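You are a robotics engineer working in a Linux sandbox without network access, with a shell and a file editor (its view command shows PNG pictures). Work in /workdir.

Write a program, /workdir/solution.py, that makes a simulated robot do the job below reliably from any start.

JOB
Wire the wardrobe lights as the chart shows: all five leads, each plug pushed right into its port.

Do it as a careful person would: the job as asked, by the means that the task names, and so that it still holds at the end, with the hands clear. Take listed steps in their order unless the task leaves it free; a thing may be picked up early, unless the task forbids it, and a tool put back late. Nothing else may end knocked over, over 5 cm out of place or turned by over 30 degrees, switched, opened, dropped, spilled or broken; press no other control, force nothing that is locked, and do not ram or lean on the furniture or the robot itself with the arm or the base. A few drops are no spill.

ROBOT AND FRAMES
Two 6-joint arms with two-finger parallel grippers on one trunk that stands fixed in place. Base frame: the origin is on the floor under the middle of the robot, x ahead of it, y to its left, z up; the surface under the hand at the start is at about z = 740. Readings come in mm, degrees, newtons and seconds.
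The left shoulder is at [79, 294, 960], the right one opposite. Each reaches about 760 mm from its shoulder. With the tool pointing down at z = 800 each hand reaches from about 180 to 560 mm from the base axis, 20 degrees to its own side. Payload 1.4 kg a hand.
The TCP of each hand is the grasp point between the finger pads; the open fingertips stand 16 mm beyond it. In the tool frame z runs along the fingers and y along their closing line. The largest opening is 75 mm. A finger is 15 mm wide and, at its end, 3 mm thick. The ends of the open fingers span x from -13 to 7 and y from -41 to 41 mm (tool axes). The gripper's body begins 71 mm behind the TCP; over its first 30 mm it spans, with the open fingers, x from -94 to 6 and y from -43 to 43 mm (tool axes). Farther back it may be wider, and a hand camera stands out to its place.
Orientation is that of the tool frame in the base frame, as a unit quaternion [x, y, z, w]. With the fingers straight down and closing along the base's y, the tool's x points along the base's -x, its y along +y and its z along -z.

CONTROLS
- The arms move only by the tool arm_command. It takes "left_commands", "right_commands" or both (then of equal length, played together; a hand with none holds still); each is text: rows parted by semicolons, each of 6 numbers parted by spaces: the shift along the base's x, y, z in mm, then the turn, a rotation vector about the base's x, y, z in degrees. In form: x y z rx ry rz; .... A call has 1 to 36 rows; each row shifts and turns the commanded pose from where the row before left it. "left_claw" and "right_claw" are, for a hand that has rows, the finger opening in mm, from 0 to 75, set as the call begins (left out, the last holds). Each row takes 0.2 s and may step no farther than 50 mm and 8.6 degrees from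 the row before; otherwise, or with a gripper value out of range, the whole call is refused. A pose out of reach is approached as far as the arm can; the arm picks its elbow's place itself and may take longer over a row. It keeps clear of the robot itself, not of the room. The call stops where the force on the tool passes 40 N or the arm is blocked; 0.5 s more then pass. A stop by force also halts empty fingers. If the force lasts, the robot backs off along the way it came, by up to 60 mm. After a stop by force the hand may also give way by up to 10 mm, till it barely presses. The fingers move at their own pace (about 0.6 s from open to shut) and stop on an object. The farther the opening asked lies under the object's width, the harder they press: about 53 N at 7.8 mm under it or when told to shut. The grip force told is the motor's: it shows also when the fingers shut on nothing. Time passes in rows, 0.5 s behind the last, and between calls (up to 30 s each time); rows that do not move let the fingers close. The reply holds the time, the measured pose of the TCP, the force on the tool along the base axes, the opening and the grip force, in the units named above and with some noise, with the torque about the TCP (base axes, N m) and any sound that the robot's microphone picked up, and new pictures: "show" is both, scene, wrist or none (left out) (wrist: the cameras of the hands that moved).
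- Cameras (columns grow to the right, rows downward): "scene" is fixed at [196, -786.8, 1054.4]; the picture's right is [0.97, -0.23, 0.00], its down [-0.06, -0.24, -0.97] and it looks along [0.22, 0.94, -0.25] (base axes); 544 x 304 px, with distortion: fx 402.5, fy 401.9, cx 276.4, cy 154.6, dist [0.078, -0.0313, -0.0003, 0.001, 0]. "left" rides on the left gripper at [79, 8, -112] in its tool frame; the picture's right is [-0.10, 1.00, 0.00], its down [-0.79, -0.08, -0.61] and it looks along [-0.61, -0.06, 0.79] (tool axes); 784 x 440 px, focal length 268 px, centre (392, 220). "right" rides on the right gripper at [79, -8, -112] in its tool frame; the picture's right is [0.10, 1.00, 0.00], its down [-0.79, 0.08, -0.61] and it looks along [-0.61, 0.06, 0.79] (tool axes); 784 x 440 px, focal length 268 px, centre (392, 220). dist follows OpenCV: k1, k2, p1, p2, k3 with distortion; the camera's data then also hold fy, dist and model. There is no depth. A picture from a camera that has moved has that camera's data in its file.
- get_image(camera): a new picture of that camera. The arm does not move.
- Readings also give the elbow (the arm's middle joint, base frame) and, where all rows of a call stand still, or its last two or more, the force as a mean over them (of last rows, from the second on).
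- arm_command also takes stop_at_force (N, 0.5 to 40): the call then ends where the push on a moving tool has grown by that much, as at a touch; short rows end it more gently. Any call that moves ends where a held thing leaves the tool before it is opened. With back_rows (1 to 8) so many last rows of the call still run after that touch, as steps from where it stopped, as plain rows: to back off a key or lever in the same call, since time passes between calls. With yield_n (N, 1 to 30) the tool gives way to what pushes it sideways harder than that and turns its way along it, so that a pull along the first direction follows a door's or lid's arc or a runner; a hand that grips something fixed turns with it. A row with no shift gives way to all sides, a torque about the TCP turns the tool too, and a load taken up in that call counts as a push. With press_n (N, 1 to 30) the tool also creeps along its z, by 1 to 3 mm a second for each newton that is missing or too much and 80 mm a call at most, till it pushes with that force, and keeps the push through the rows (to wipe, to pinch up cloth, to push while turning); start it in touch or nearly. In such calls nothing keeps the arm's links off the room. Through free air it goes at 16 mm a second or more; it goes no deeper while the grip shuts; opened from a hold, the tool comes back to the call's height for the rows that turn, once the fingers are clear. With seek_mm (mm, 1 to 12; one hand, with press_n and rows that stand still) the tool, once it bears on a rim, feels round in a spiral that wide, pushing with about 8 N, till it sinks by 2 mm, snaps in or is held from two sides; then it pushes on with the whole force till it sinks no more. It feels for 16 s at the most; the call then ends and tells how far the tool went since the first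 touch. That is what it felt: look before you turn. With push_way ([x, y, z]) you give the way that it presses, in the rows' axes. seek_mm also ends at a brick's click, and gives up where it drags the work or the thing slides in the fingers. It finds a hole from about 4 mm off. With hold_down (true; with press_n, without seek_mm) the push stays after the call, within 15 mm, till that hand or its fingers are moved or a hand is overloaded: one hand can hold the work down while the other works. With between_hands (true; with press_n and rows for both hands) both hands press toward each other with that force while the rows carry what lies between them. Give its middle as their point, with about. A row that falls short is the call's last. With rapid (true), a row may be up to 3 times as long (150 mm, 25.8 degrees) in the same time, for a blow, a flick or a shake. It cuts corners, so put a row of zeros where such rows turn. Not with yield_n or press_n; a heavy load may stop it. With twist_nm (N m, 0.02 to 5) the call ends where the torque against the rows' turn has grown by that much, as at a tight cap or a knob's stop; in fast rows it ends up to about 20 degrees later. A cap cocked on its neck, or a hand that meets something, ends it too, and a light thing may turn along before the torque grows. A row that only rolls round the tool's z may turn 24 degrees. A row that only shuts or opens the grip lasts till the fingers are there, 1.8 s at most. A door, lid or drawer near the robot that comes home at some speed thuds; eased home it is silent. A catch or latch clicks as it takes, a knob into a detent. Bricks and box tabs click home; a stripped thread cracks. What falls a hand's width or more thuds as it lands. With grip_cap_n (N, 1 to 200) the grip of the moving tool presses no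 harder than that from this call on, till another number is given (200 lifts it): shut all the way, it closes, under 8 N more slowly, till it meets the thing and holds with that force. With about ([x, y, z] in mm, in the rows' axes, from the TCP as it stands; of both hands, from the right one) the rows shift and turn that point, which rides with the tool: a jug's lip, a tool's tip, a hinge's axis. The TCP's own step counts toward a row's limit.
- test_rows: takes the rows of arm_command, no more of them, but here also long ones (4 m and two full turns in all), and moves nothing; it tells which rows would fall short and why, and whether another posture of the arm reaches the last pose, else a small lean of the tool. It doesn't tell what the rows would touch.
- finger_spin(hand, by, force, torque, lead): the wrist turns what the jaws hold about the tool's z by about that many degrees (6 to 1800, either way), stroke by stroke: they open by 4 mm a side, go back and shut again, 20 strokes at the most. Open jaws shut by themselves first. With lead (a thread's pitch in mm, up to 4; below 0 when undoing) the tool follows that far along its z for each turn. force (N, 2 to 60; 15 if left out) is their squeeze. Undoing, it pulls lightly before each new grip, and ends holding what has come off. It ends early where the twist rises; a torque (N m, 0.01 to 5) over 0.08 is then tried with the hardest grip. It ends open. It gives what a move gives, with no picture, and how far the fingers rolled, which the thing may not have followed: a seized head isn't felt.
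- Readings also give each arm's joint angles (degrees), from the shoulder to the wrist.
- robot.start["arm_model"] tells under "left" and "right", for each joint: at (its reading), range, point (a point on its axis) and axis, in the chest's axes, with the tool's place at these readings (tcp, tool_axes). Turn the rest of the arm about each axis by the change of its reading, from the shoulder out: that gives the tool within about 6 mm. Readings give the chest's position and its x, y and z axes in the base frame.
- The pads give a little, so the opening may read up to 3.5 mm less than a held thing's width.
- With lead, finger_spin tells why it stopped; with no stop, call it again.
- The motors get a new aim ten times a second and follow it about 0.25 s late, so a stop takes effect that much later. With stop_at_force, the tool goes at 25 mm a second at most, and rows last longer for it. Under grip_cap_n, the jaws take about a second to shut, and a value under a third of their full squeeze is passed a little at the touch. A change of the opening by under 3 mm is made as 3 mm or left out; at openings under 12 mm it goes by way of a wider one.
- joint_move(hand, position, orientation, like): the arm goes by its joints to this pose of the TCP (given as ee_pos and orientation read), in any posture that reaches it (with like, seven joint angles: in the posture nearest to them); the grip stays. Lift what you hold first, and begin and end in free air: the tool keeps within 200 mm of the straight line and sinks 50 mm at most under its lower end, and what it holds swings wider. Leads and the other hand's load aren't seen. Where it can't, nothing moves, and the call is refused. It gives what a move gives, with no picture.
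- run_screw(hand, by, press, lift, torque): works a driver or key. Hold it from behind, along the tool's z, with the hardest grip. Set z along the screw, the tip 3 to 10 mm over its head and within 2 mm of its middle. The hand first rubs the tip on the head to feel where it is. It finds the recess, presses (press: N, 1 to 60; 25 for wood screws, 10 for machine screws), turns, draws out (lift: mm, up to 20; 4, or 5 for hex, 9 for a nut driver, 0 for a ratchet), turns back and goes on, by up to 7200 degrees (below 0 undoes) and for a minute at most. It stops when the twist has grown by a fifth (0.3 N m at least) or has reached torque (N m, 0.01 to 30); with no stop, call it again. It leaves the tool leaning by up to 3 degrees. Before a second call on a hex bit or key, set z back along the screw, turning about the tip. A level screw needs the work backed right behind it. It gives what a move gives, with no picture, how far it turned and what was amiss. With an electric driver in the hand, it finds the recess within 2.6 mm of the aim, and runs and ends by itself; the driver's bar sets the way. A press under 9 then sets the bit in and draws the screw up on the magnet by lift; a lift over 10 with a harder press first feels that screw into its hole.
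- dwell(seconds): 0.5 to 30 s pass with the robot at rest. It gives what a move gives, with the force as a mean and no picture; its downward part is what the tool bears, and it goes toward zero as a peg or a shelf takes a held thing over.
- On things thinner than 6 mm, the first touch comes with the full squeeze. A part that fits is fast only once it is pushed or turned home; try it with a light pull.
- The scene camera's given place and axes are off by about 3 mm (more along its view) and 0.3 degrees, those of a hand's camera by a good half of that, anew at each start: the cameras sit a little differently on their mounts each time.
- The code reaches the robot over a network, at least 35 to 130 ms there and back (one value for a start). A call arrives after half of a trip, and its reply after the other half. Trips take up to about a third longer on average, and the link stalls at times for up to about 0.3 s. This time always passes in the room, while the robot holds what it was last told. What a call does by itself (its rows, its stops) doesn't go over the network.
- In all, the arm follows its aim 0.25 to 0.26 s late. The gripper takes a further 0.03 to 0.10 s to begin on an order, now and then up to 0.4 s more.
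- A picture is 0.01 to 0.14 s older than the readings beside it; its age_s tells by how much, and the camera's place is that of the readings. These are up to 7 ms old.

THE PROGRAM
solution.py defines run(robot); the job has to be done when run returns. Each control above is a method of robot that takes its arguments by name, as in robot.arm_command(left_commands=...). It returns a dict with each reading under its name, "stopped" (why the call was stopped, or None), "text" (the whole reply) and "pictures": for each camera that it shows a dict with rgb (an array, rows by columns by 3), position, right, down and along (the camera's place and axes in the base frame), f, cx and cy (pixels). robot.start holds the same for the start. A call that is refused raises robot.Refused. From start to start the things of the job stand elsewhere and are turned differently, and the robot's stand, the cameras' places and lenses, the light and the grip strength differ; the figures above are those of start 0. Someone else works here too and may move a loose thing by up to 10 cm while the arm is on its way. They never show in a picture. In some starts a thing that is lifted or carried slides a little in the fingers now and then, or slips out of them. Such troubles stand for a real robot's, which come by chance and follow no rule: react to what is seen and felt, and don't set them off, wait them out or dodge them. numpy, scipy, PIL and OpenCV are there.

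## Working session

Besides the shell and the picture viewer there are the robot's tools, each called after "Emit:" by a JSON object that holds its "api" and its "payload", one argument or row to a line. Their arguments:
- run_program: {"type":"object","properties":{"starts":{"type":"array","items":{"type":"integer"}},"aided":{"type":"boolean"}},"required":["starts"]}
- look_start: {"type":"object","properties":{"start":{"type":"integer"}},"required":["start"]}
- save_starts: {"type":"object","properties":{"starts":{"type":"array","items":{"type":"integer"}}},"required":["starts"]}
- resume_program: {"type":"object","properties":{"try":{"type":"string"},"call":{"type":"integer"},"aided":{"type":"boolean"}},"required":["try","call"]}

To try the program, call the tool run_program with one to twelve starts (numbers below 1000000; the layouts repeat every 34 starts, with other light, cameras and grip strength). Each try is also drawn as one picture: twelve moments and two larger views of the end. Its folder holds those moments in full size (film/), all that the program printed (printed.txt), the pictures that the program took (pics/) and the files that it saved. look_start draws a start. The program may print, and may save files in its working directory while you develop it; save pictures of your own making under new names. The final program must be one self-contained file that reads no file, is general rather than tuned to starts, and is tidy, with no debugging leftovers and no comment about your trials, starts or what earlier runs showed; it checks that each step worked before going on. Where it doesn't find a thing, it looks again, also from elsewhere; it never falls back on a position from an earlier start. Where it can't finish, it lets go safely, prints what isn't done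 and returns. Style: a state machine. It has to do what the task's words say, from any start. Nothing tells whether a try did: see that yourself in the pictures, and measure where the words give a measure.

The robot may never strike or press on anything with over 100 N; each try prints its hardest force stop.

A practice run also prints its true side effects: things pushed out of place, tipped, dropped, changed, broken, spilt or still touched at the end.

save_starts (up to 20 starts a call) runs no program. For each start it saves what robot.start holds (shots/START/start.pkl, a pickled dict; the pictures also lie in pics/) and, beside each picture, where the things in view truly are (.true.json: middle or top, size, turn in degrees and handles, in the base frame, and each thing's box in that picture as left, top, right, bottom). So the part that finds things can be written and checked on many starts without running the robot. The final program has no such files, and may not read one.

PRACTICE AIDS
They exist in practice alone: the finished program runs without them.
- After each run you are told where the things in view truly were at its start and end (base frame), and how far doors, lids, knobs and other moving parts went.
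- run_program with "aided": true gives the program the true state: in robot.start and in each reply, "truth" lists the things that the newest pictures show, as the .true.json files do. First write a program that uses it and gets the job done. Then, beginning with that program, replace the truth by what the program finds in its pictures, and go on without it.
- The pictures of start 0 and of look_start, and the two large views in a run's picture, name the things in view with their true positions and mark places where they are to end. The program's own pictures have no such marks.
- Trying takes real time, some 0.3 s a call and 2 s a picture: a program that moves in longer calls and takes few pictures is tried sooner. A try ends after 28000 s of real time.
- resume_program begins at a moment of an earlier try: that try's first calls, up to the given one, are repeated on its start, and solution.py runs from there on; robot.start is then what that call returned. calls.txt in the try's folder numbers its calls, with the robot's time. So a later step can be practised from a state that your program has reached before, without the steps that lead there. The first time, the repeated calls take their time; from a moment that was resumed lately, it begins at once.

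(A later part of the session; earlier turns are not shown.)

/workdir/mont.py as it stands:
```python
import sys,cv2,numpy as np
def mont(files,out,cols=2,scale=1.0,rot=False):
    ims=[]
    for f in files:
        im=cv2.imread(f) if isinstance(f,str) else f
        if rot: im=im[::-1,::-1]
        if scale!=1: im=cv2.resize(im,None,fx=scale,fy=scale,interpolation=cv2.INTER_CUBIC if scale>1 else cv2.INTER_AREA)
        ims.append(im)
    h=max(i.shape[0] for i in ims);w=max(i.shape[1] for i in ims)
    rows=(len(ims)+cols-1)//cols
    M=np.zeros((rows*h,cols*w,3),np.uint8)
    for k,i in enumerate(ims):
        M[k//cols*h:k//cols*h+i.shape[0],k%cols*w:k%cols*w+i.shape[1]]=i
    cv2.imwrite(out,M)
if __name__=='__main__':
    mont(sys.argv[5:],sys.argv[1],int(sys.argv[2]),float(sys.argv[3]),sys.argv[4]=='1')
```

View /workdir/v/a.png

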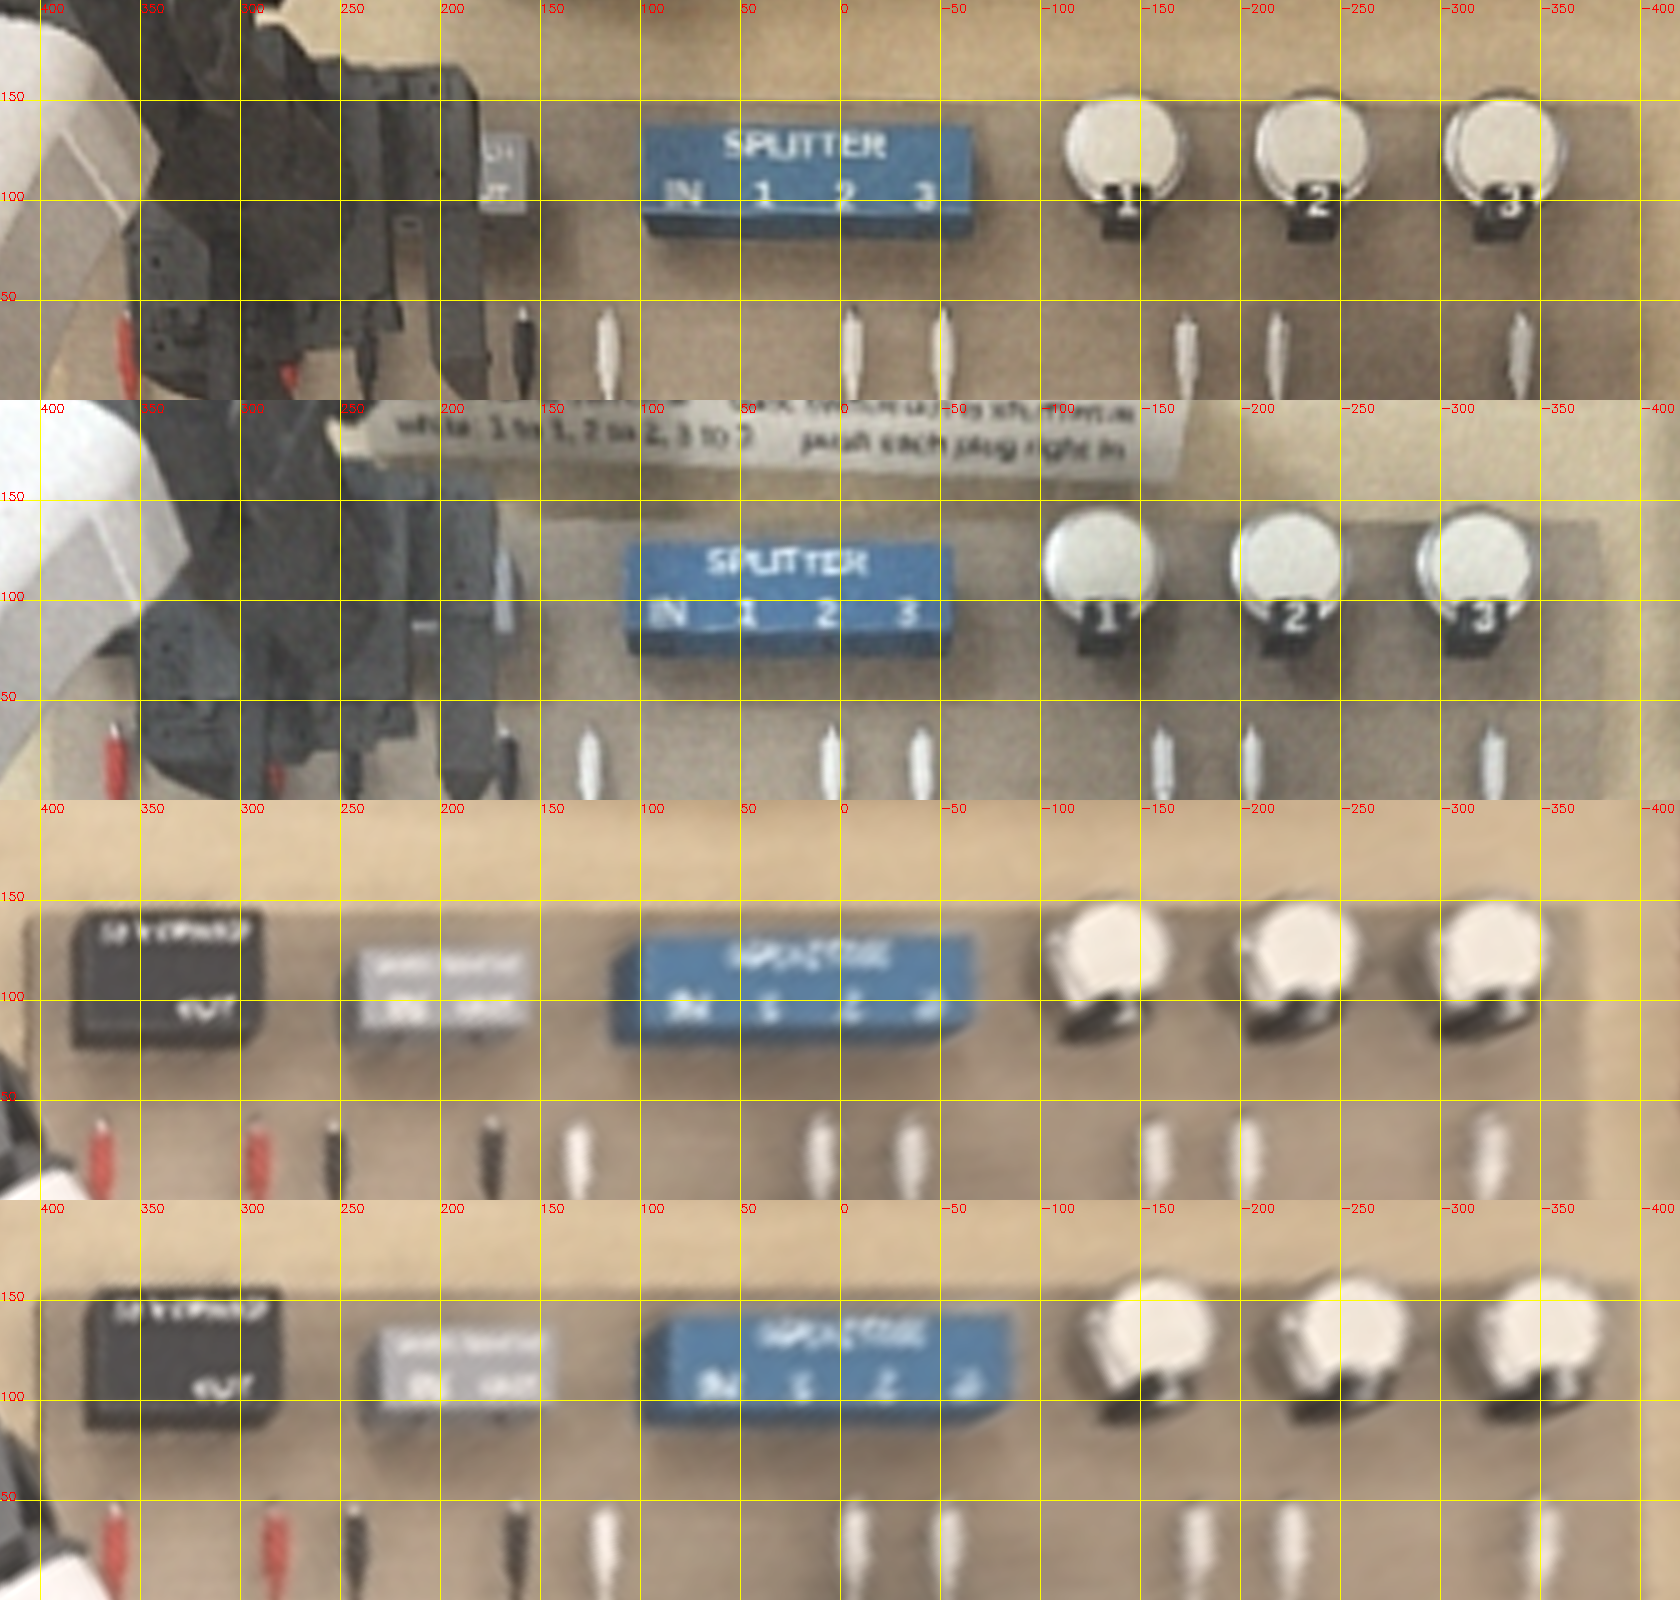

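```bash
cd /workdir; cat > solution.py <<'E'
import numpy as np, pickle
from scipy.spatial.transform import Rotation as Rot
DOWN=np.diag([-1.,1,-1])
def tool(tilt,yaw=0): return Rot.from_euler('yz',[-tilt,yaw],degrees=True).as_matrix()@DOWN
def run(robot):
    st=dict(robot.start); log=[(('start',),dict(robot.start))]
    def rec(tag,r):
        st.update(r); log.append((tag,dict(r)))
    def pose(h): return np.array(st[h+'_ee_pos']),Rot.from_quat(st[h+'_orientation'])
    cmd={h:pose(h) for h in('left','right')}
    def go(h,p,R=DOWN,show='none',claw=None,speed=25):
        p0,R0=cmd[h]; R=Rot.from_matrix(R)
        d=np.array(p)-p0; w=(R*R0.inv()).as_rotvec(degrees=True)
        n=int(max(1,np.ceil(np.linalg.norm(d)/speed),np.ceil(np.linalg.norm(w)/6)))
        rows=';'.join([' '.join('%.3f'%v for v in np.r_[d,w]/n)]*n+['0 0 0 0 0 0']*2)
        kw={h+'_commands':rows}
        if claw is not None: kw[h+'_claw']=claw
        r=robot.arm_command(show=show,**kw); rec(('go',h,list(p),R.as_matrix()),r)
        cmd[h]=(np.array(p,float),R)
        q,Q=pose(h)
        print(h,'t',r['t'],'aim',p,'err',np.round(q-p,1),np.round((Q*R.inv()).as_rotvec(degrees=True),1),'F',r[h+'_force'],r['stopped'])
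        return r
    pan=[t for t in st['truth'] if 'panel' in t['name']][0]['centre']
    X,Y=pan[0],pan[1]
    T=tool(25)
    go('right',[300,-400,960],T)
    go('left',[X,Y+150,930],T,show='wrist')
    go('left',[X+30,Y+310,850],T,show='wrist')
    go('left',[X+60,Y+310,800],T,show='wrist',claw=50)
    go('left',[X+60,Y+200,800],T,show='wrist',claw=30)
    go('left',[X+60,Y+200,800],tool(25,25),show='wrist',claw=20)
    go('left',[X+60,Y+200,800],tool(25,-25),show='wrist',claw=11)
    go('left',[X+60,Y+80,800],T,show='wrist',claw=0)
    go('left',[X+60,Y+20,800],T,show='wrist',claw=75)
    go('left',[X+100,Y+100,880],tool(10),show='wrist')
    go('left',[X+100,Y+280,880],tool(10),show='wrist')
    go('left',[300,400,960],T)
    go('right',[X,Y-150,930],T,show='wrist')
    go('right',[X+30,Y-230,850],T,show='wrist')
    go('right',[X+60,Y-330,800],T,show='both',claw=50)
    go('right',[X+60,Y-235,800],T,show='wrist',claw=30)
    go('right',[X+60,Y-235,800],tool(25,25),show='wrist',claw=20)
    go('right',[X+60,Y-235,800],tool(25,-25),show='wrist',claw=11)
    go('right',[X+60,Y-140,800],T,show='wrist',claw=0)
    go('right',[X+60,Y-20,800],T,show='wrist',claw=75)
    go('right',[X+100,Y-100,880],tool(10),show='wrist')
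    go('right',[X+100,Y-250,880],tool(10),show='wrist')
    pickle.dump(log,open('log.pkl','wb'))
E
```

```text
(no output)
```

Emit:
{"api": "run_program", "payload": {
  "starts": [0,1,14],
  "aided": true
}}

```text
start 0: the program ran to its end; ended at 50 s after 22 calls; force stops 0; side effects: none; picture: runs/005_start0/film.png
truly, at the start (base frame, mm): red light lead middle [302.0, 351.0, 758.0]; red barrel plug middle [379.0, 390.0, 760.0], turned -90.0 degrees; red barrel plug middle [379.0, 310.0, 760.0], turned -90.0 degrees; black light lead middle [301.0, 231.0, 758.0]; black barrel plug middle [379.0, 270.0, 760.0], turned -90.0 degrees; black barrel plug middle [378.0, 190.0, 760.0], turned -90.0 degrees; white light lead middle [272.0, 86.0, 757.0]; white barrel plug middle [378.0, 147.0, 760.0], turned -90.0 degrees; white barrel plug middle [377.0, 23.0, 760.0], turned -90.0 degrees; white light lead middle [271.0, -84.0, 757.0]; white barrel plug middle [377.0, -23.0, 760.0], turned -90.0 degrees; white barrel plug middle [376.0, -147.0, 760.0], turned -90.0 degrees; white light lead middle [270.0, -254.0, 757.0]; white barrel plug middle [376.0, -193.0, 760.0], turned -90.0 degrees; white barrel plug middle [375.0, -317.0, 760.0], turned -90.0 degrees; wardrobe light panel middle [347.0, 26.0, 763.0], turned -90.0 degrees
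truly, at the end (base frame, mm): red light lead middle [302.0, 351.0, 758.0]; red barrel plug middle [379.0, 390.0, 760.0], turned -90.0 degrees; red barrel plug middle [379.0, 310.0, 760.0], turned -90.0 degrees; black light lead middle [301.0, 231.0, 758.0]; black barrel plug middle [379.0, 270.0, 760.0], turned -90.0 degrees; black barrel plug middle [378.0, 190.0, 760.0], turned -90.0 degrees; white light lead middle [272.0, 86.0, 757.0]; white barrel plug middle [378.0, 147.0, 760.0], turned -90.0 degrees; white barrel plug middle [377.0, 23.0, 760.0], turned -90.0 degrees; white light lead middle [271.0, -84.0, 757.0]; white barrel plug middle [377.0, -23.0, 760.0], turned -90.0 degrees; white barrel plug middle [376.0, -147.0, 760.0], turned -90.0 degrees; white light lead middle [270.0, -254.0, 757.0]; white barrel plug middle [376.0, -193.0, 760.0], turned -90.0 degrees; white barrel plug middle [375.0, -317.0, 760.0], turned -90.0 degrees; wardrobe light panel middle [347.0, 26.0, 763.0], turned -90.0 degrees
right t 3.8 aim [300, -400, 960] err [-1.  -0.2  1.7] [-0.6  0.  -0. ] F [1.2, 1.9, 1.0] None
left t 5.8 aim [347.0, 176.0, 930] err [ 1.3 -0.8  0.3] [-0.1  0.5 -0.1] F [1.6, -0.7, 0.2] None
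left t 8.4 aim [377.0, 336.0, 850] err [ 0.9 -0.9  4.5] [ 0.3 -0.1  0.2] F [-0.1, -0.6, 0.3] None
left t 10.1 aim [407.0, 336.0, 800] err [-3.1  0.9 -0.8] [0.1 0.5 0. ] F [-2.0, -0.1, 0.5] None
left t 12.1 aim [407.0, 226.0, 800] err [1.  1.6 1.3] [-0.4 -0.4 -0.2] F [-1.7, 1.7, 0.7] None
left t 14.1 aim [407.0, 226.0, 800] err [0.5 0.7 0. ] [-0.3 -0.1 -0.2] F [-1.5, 0.5, 0.0] None
left t 16.9 aim [407.0, 226.0, 800] err [-1.3 -0.9 -3.3] [0.5 0.4 0. ] F [1.7, -1.2, -0.1] None
left t 18.9 aim [407.0, 106.0, 800] err [0.8 1.  1.1] [-0.4 -0.2 -0.4] F [-1.1, 2.0, -0.9] None
left t 20.6 aim [407.0, 46.0, 800] err [0.4 0.6 1.5] [-0.5 -0.2 -0.5] F [-0.9, 1.6, -0.1] None
left t 22.6 aim [447.0, 126.0, 880] err [ 0.  -0.1  1. ] [ 0.1 -0.3  0. ] F [-2.4, 0.9, -0.4] None
left t 25.2 aim [447.0, 306.0, 880] err [-0.3  0.  -3.9] [0.3 1.1 0.1] F [2.2, -1.4, 0.4] None
left t 27.8 aim [300, 400, 960] err [3.2 2.3 0.4] [ 0.5 -0.2 -0.1] F [1.5, -0.7, 0.1] None
right t 31.2 aim [347.0, -124.0, 930] err [-2.8 -0.7 -0.5] [0.2 0.3 0.2] F [-1.0, -1.8, -0.7] None
right t 33.2 aim [377.0, -204.0, 850] err [1.2 1.7 5.1] [-0.2 -0.7 -0.2] F [0.3, 1.0, 1.5] None
right t 35.3 aim [407.0, -304.0, 800] err [-4.7  0.6  1.3] [-0.4  0.4 -0.3] F [-1.0, 0.9, 0.6] None
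right t 37.1 aim [407.0, -209.0, 800] err [-0.7  1.5  2.4] [ 0.3 -0.7  0.2] F [-2.0, -0.3, 0.8] None
right t 39.1 aim [407.0, -209.0, 800] err [-0.2  1.1  1.4] [-0.5 -0.4 -0.3] F [-1.1, 0.2, 1.0] None
right t 41.9 aim [407.0, -209.0, 800] err [-0.1 -0.8  0.8] [ 0.2 -0.4  0.3] F [-2.8, -1.3, 1.0] None
right t 44.0 aim [407.0, -114.0, 800] err [-0.3 -3.3  1.2] [-0.3 -0.3 -1.2] F [-1.8, -1.7, 0.5] None
right t 46.0 aim [407.0, 6.0, 800] err [ 0.1 -2.3  2.6] [ 0.6 -0.2  0.1] F [-1.2, -2.7, 0.1] None
right t 48.0 aim [447.0, -74.0, 880] err [-1.7  0.   1.7] [-0.2 -0.7 -0.1] F [-3.2, -1.3, -0.2] None
right t 50.2 aim [447.0, -224.0, 880] err [-0.5  0.8 -4.5] [-0.6  0.5 -0. ] F [1.9, 0.7, -0.1] None

start 1: the program ran to its end; ended at 51 s after 22 calls; force stops 0; side effects: none; picture: runs/005_start1/film.png
truly, at the start (base frame, mm): red light lead middle [390.0, 314.0, 758.0]; red barrel plug middle [467.0, 355.0, 760.0], turned -89.0 degrees; red barrel plug middle [468.0, 275.0, 760.0], turned -89.0 degrees; black light lead middle [391.0, 194.0, 758.0]; black barrel plug middle [468.0, 235.0, 760.0], turned -89.0 degrees; black barrel plug middle [469.0, 155.0, 760.0], turned -89.0 degrees; white light lead middle [365.0, 48.0, 757.0]; white barrel plug middle [470.0, 112.0, 760.0], turned -89.0 degrees; white barrel plug middle [471.0, -12.0, 760.0], turned -89.0 degrees; white light lead middle [367.0, -122.0, 757.0]; white barrel plug middle [472.0, -58.0, 760.0], turned -89.0 degrees; white barrel plug middle [473.0, -182.0, 760.0], turned -89.0 degrees; white light lead middle [369.0, -292.0, 757.0]; white barrel plug middle [473.0, -228.0, 760.0], turned -89.0 degrees; white barrel plug middle [475.0, -352.0, 760.0], turned -89.0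 degrees; wardrobe light panel middle [441.0, -11.0, 763.0], turned -89.0 degrees
truly, at the end (base frame, mm): red light lead middle [390.0, 314.0, 758.0]; red barrel plug middle [467.0, 355.0, 760.0], turned -89.0 degrees; red barrel plug middle [468.0, 275.0, 760.0], turned -89.0 degrees; black light lead middle [391.0, 194.0, 758.0]; black barrel plug middle [468.0, 235.0, 760.0], turned -89.0 degrees; black barrel plug middle [469.0, 155.0, 760.0], turned -89.0 degrees; white light lead middle [365.0, 48.0, 757.0]; white barrel plug middle [470.0, 112.0, 760.0], turned -89.0 degrees; white barrel plug middle [471.0, -12.0, 760.0], turned -89.0 degrees; white light lead middle [367.0, -122.0, 757.0]; white barrel plug middle [472.0, -58.0, 760.0], turned -89.0 degrees; white barrel plug middle [473.0, -182.0, 760.0], turned -89.0 degrees; white light lead middle [369.0, -292.0, 757.0]; white barrel plug middle [473.0, -228.0, 760.0], turned -89.0 degrees; white barrel plug middle [475.0, -352.0, 760.0], turned -89.0 degrees; wardrobe light panel middle [441.0, -11.0, 763.0], turned -89.0 degrees
right t 3.4 aim [300, -400, 960] err [-0.2  0.8  2.7] [-0.3  0.3 -0.3] F [0.6, 1.0, -0.1] None
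left t 7.5 aim [441.0, 139.0, 930] err [-2.7  4.1 -0.6] [ 0.2  0.8 -0.2] F [-1.9, 1.0, -0.9] None
left t 10.1 aim [471.0, 299.0, 850] err [ 1.9 -1.   5.3] [ 0.4 -0.4  0.4] F [-0.1, -0.1, 1.9] None
left t 11.7 aim [501.0, 299.0, 800] err [-4.2 -0.9  1.7] [0.2 0.5 0. ] F [-2.2, -0.9, 1.0] None
left t 13.7 aim [501.0, 189.0, 800] err [-0.6  0.5  2.9] [-0.3 -0.4 -0.3] F [-3.7, 1.6, 0.1] None
left t 15.6 aim [501.0, 189.0, 800] err [0.7 1.  2.6] [-0.3 -0.3 -0.4] F [-2.0, 1.2, -0.4] None
left t 18.4 aim [501.0, 189.0, 800] err [-1.   0.2 -4.7] [0.5 0.5 0.3] F [0.4, -0.3, -0.7] None
left t 20.4 aim [501.0, 69.0, 800] err [ 1.4 -0.2  3.7] [-0.5 -0.4 -0.6] F [-1.4, 1.7, 0.0] None
left t 21.9 aim [501.0, 9.0, 800] err [ 1.6 -0.2  4.3] [-0.4 -0.3 -0.3] F [-1.8, 2.2, -0.5] None
left t 23.5 aim [541.0, 89.0, 880] err [ -5.6 -17.9  -5.4] [-0.5 -4.5  0.4] F [-0.7, 0.2, 1.0] None
left t 26.1 aim [541.0, 269.0, 880] err [ -8.8 -16.1 -22.7] [ 0.4 -2.   0.4] F [4.1, -0.9, 0.1] None
left t 29.5 aim [300, 400, 960] err [ -5.1 -13.9 -15.7] [ 0.3 -3.1  0.1] F [2.1, 0.2, -0.1] None
right t 32.9 aim [441.0, -161.0, 930] err [-0.8 -1.   2.3] [ 0.3 -0.2  0.1] F [-1.8, -1.5, -0.8] None
right t 34.8 aim [471.0, -241.0, 850] err [2.6 1.1 7.5] [-0.1 -0.7 -0.5] F [-0.2, 1.4, 0.6] None
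right t 36.8 aim [501.0, -341.0, 800] err [-2.6 -0.2  2.8] [-0.   0.3 -0.4] F [-2.0, 0.9, 1.9] None
right t 38.6 aim [501.0, -246.0, 800] err [-1.1 -1.6  3. ] [ 0.3 -0.1  0.2] F [-1.4, -0.6, 0.6] None
right t 40.6 aim [501.0, -246.0, 800] err [-0.4  1.2  2.8] [-0.1 -0.2 -0.4] F [-3.0, 1.2, 0.1] None
right t 43.4 aim [501.0, -246.0, 800] err [ 1.1 -1.3  3.1] [ 0.3 -0.6  0.3] F [-1.9, -0.9, 0.4] None
right t 45.3 aim [501.0, -151.0, 800] err [-1.1 -4.1  2.3] [-0.1 -0.1 -0.7] F [-2.3, -0.5, 0.8] None
right t 47.3 aim [501.0, -31.0, 800] err [ 0.6 -1.9  5.1] [ 0.6 -0.3  0.1] F [-0.1, -0.7, 0.5] None
right t 48.9 aim [541.0, -111.0, 880] err [-3.4 10.2 -1.3] [-0.1 -2.7 -0.5] F [-3.2, -0.5, -0.6] None
right t 51.1 aim [541.0, -261.0, 880] err [ -5.1   8.4 -14.5] [-0.3 -0.3 -0.4] F [4.5, 0.3, 1.0] None

start 14: the program ran to its end; ended at 50 s after 22 calls; force stops 0; side effects: none; picture: runs/005_start14/film.png
truly, at the start (base frame, mm): red light lead middle [411.0, 154.0, 758.0]; red barrel plug middle [488.0, 194.0, 760.0], turned -90.0 degrees; red barrel plug middle [489.0, 114.0, 760.0], turned -90.0 degrees; black light lead middle [412.0, 34.0, 758.0]; black barrel plug middle [489.0, 74.0, 760.0], turned -90.0 degrees; black barrel plug middle [490.0, -6.0, 760.0], turned -90.0 degrees; white light lead middle [385.0, -111.0, 757.0]; white barrel plug middle [490.0, -49.0, 760.0], turned -90.0 degrees; white barrel plug middle [491.0, -173.0, 760.0], turned -90.0 degrees; white light lead middle [386.0, -281.0, 757.0]; white barrel plug middle [491.0, -219.0, 760.0], turned -90.0 degrees; white barrel plug middle [492.0, -343.0, 760.0], turned -90.0 degrees; white light lead middle [387.0, -451.0, 757.0]; white barrel plug middle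 [492.0, -389.0, 760.0], turned -90.0 degrees; white barrel plug middle [493.0, -513.0, 760.0], turned -90.0 degrees; wardrobe light panel middle [460.0, -171.0, 763.0], turned -90.0 degrees
truly, at the end (base frame, mm): red light lead middle [411.0, 154.0, 758.0]; red barrel plug middle [488.0, 194.0, 760.0], turned -90.0 degrees; red barrel plug middle [489.0, 114.0, 760.0], turned -90.0 degrees; black light lead middle [412.0, 34.0, 758.0]; black barrel plug middle [489.0, 74.0, 760.0], turned -90.0 degrees; black barrel plug middle [490.0, -6.0, 760.0], turned -90.0 degrees; white light lead middle [385.0, -111.0, 757.0]; white barrel plug middle [490.0, -49.0, 760.0], turned -90.0 degrees; white barrel plug middle [491.0, -173.0, 760.0], turned -90.0 degrees; white light lead middle [386.0, -281.0, 757.0]; white barrel plug middle [491.0, -219.0, 760.0], turned -90.0 degrees; white barrel plug middle [492.0, -343.0, 760.0], turned -90.0 degrees; white light lead middle [387.0, -451.0, 757.0]; white barrel plug middle [492.0, -389.0, 760.0], turned -90.0 degrees; white barrel plug middle [493.0, -513.0, 760.0], turned -90.0 degrees; wardrobe light panel middle [460.0, -171.0, 763.0], turned -90.0 degrees
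right t 2.6 aim [300, -400, 960] err [-1.2  0.4  0.8] [-0.   0.8 -0.4] F [0.7, -0.1, 1.5] None
left t 7.4 aim [460.0, -21.0, 930] err [-0.6 -0.7  3.4] [-0.5  0.  -0.5] F [-1.7, 3.8, -1.3] None
left t 10.0 aim [490.0, 139.0, 850] err [-1.5 -1.  -5.5] [0.5 0.7 0.2] F [2.0, -1.0, 0.7] None
left t 11.6 aim [520.0, 139.0, 800] err [-3.6  0.5  2.7] [0.1 0.2 0.5] F [-2.9, 1.8, -0.1] None
left t 13.7 aim [520.0, 29.0, 800] err [-2.6 -0.7  4.9] [-0.4 -0.1 -0.3] F [-3.0, 1.9, 0.1] None
left t 15.7 aim [520.0, 29.0, 800] err [-0.2 -1.   4.6] [-0.8 -0.  -0.2] F [0.4, 0.2, -0.6] None
left t 18.6 aim [520.0, 29.0, 800] err [-3.9 -0.5 -7.2] [0.6 0.9 0.1] F [4.7, -3.6, -0.8] None
left t 20.1 aim [520.0, -91.0, 800] err [ 1.2 33.2  4.5] [-0.7  0.  -7. ] F [-3.0, 2.0, 0.8] None
left t 21.4 aim [520.0, -151.0, 800] err [-1.  93.7 -4.8] [ 0.   0.4 -7. ] F [0.3, 0.7, -0.4] None
left t 22.3 aim [560.0, -71.0, 880] err [-38.8  13.4 -73.2] [ -1.2 -15.2  -6.9] F [-1.5, 1.0, 0.2] None
left t 24.9 aim [560.0, 109.0, 880] err [-40.4  12.5 -86.4] [ -0.3 -13.8  -6.8] F [2.7, -0.9, 0.0] None
left t 29.1 aim [300, 400, 960] err [-40.2  11.1 -82.7] [  0.5 -13.6  -7. ] F [1.4, -0.8, -1.2] None
right t 31.7 aim [460.0, -321.0, 930] err [-3.9 -2.  -0.8] [0.1 0.8 0.1] F [-3.0, 0.2, 0.2] None
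right t 33.7 aim [490.0, -401.0, 850] err [-1.1  0.6  2.1] [-0.1  0.7 -0.2] F [-2.5, 1.2, 0.2] None
right t 35.8 aim [520.0, -501.0, 800] err [ 0.  -1.4  4.4] [-0.4 -0.4 -0.4] F [-2.8, 1.0, 0.9] None
right t 37.6 aim [520.0, -406.0, 800] err [-2.7 -3.1 -4.9] [0.4 0.8 0.3] F [2.1, -1.4, -0.7] None
right t 39.6 aim [520.0, -406.0, 800] err [0.8 1.4 2.3] [-0.3 -0.3 -0.5] F [-1.1, 0.8, 1.0] None
right t 42.4 aim [520.0, -406.0, 800] err [-0.3 -0.5 -6.7] [0.2 0.5 0.3] F [1.9, -0.2, 0.0] None
right t 44.5 aim [520.0, -311.0, 800] err [-1.4 -1.  -5.9] [-0.   1.  -0.9] F [2.6, 0.4, -1.6] None
right t 46.5 aim [520.0, -191.0, 800] err [ 1.2 -1.   1.4] [ 0.4 -0.3  0.2] F [-2.6, -1.0, 0.1] None
right t 48.5 aim [560.0, -271.0, 880] err [ 0.2 -0.3  3.7] [-0.3 -0.4 -0.4] F [-5.0, 0.1, -2.0] None
right t 50.3 aim [560.0, -421.0, 880] err [ 0.  24.4  5.6] [-0.5 -0.7 -0.5] F [-0.7, 0.4, 0.6] None
```

```bash
cd /workdir; ls runs
```

```text
002_start1
004_start0
005_start0
005_start1
005_start14
```

```bash
cd /workdir; P=runs/005_start0/pics; ls $P/*.png | tr '\n' ' '; L=($P/0*_left.png); R=($P/0*_right.png); python3 mont.py v/a.png 2 1 1 ${L[1]} ${L[3]} ${L[6]} ${R[1]} ${R[4]} ${R[7]}
```

```text
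runs/005_start0/pics/000_left.png runs/005_start0/pics/000_right.png runs/005_start0/pics/000_scene.png runs/005_start0/pics/002_left.png runs/005_start0/pics/004_left.png runs/005_start0/pics/005_left.png runs/005_start0/pics/006_left.png runs/005_start0/pics/008_left.png runs/005_start0/pics/009_left.png runs/005_start0/pics/010_left.png runs/005_start0/pics/012_left.png runs/005_start0/pics/013_left.png runs/005_start0/pics/014_left.png runs/005_start0/pics/017_right.png runs/005_start0/pics/019_right.png runs/005_start0/pics/020_right.png runs/005_start0/pics/020_scene.png runs/005_start0/pics/021_right.png runs/005_start0/pics/022_right.png runs/005_start0/pics/023_right.png runs/005_start0/pics/025_right.png runs/005_start0/pics/026_right.png runs/005_start0/pics/027_right.png runs/005_start0/pics/029_right.png 
```

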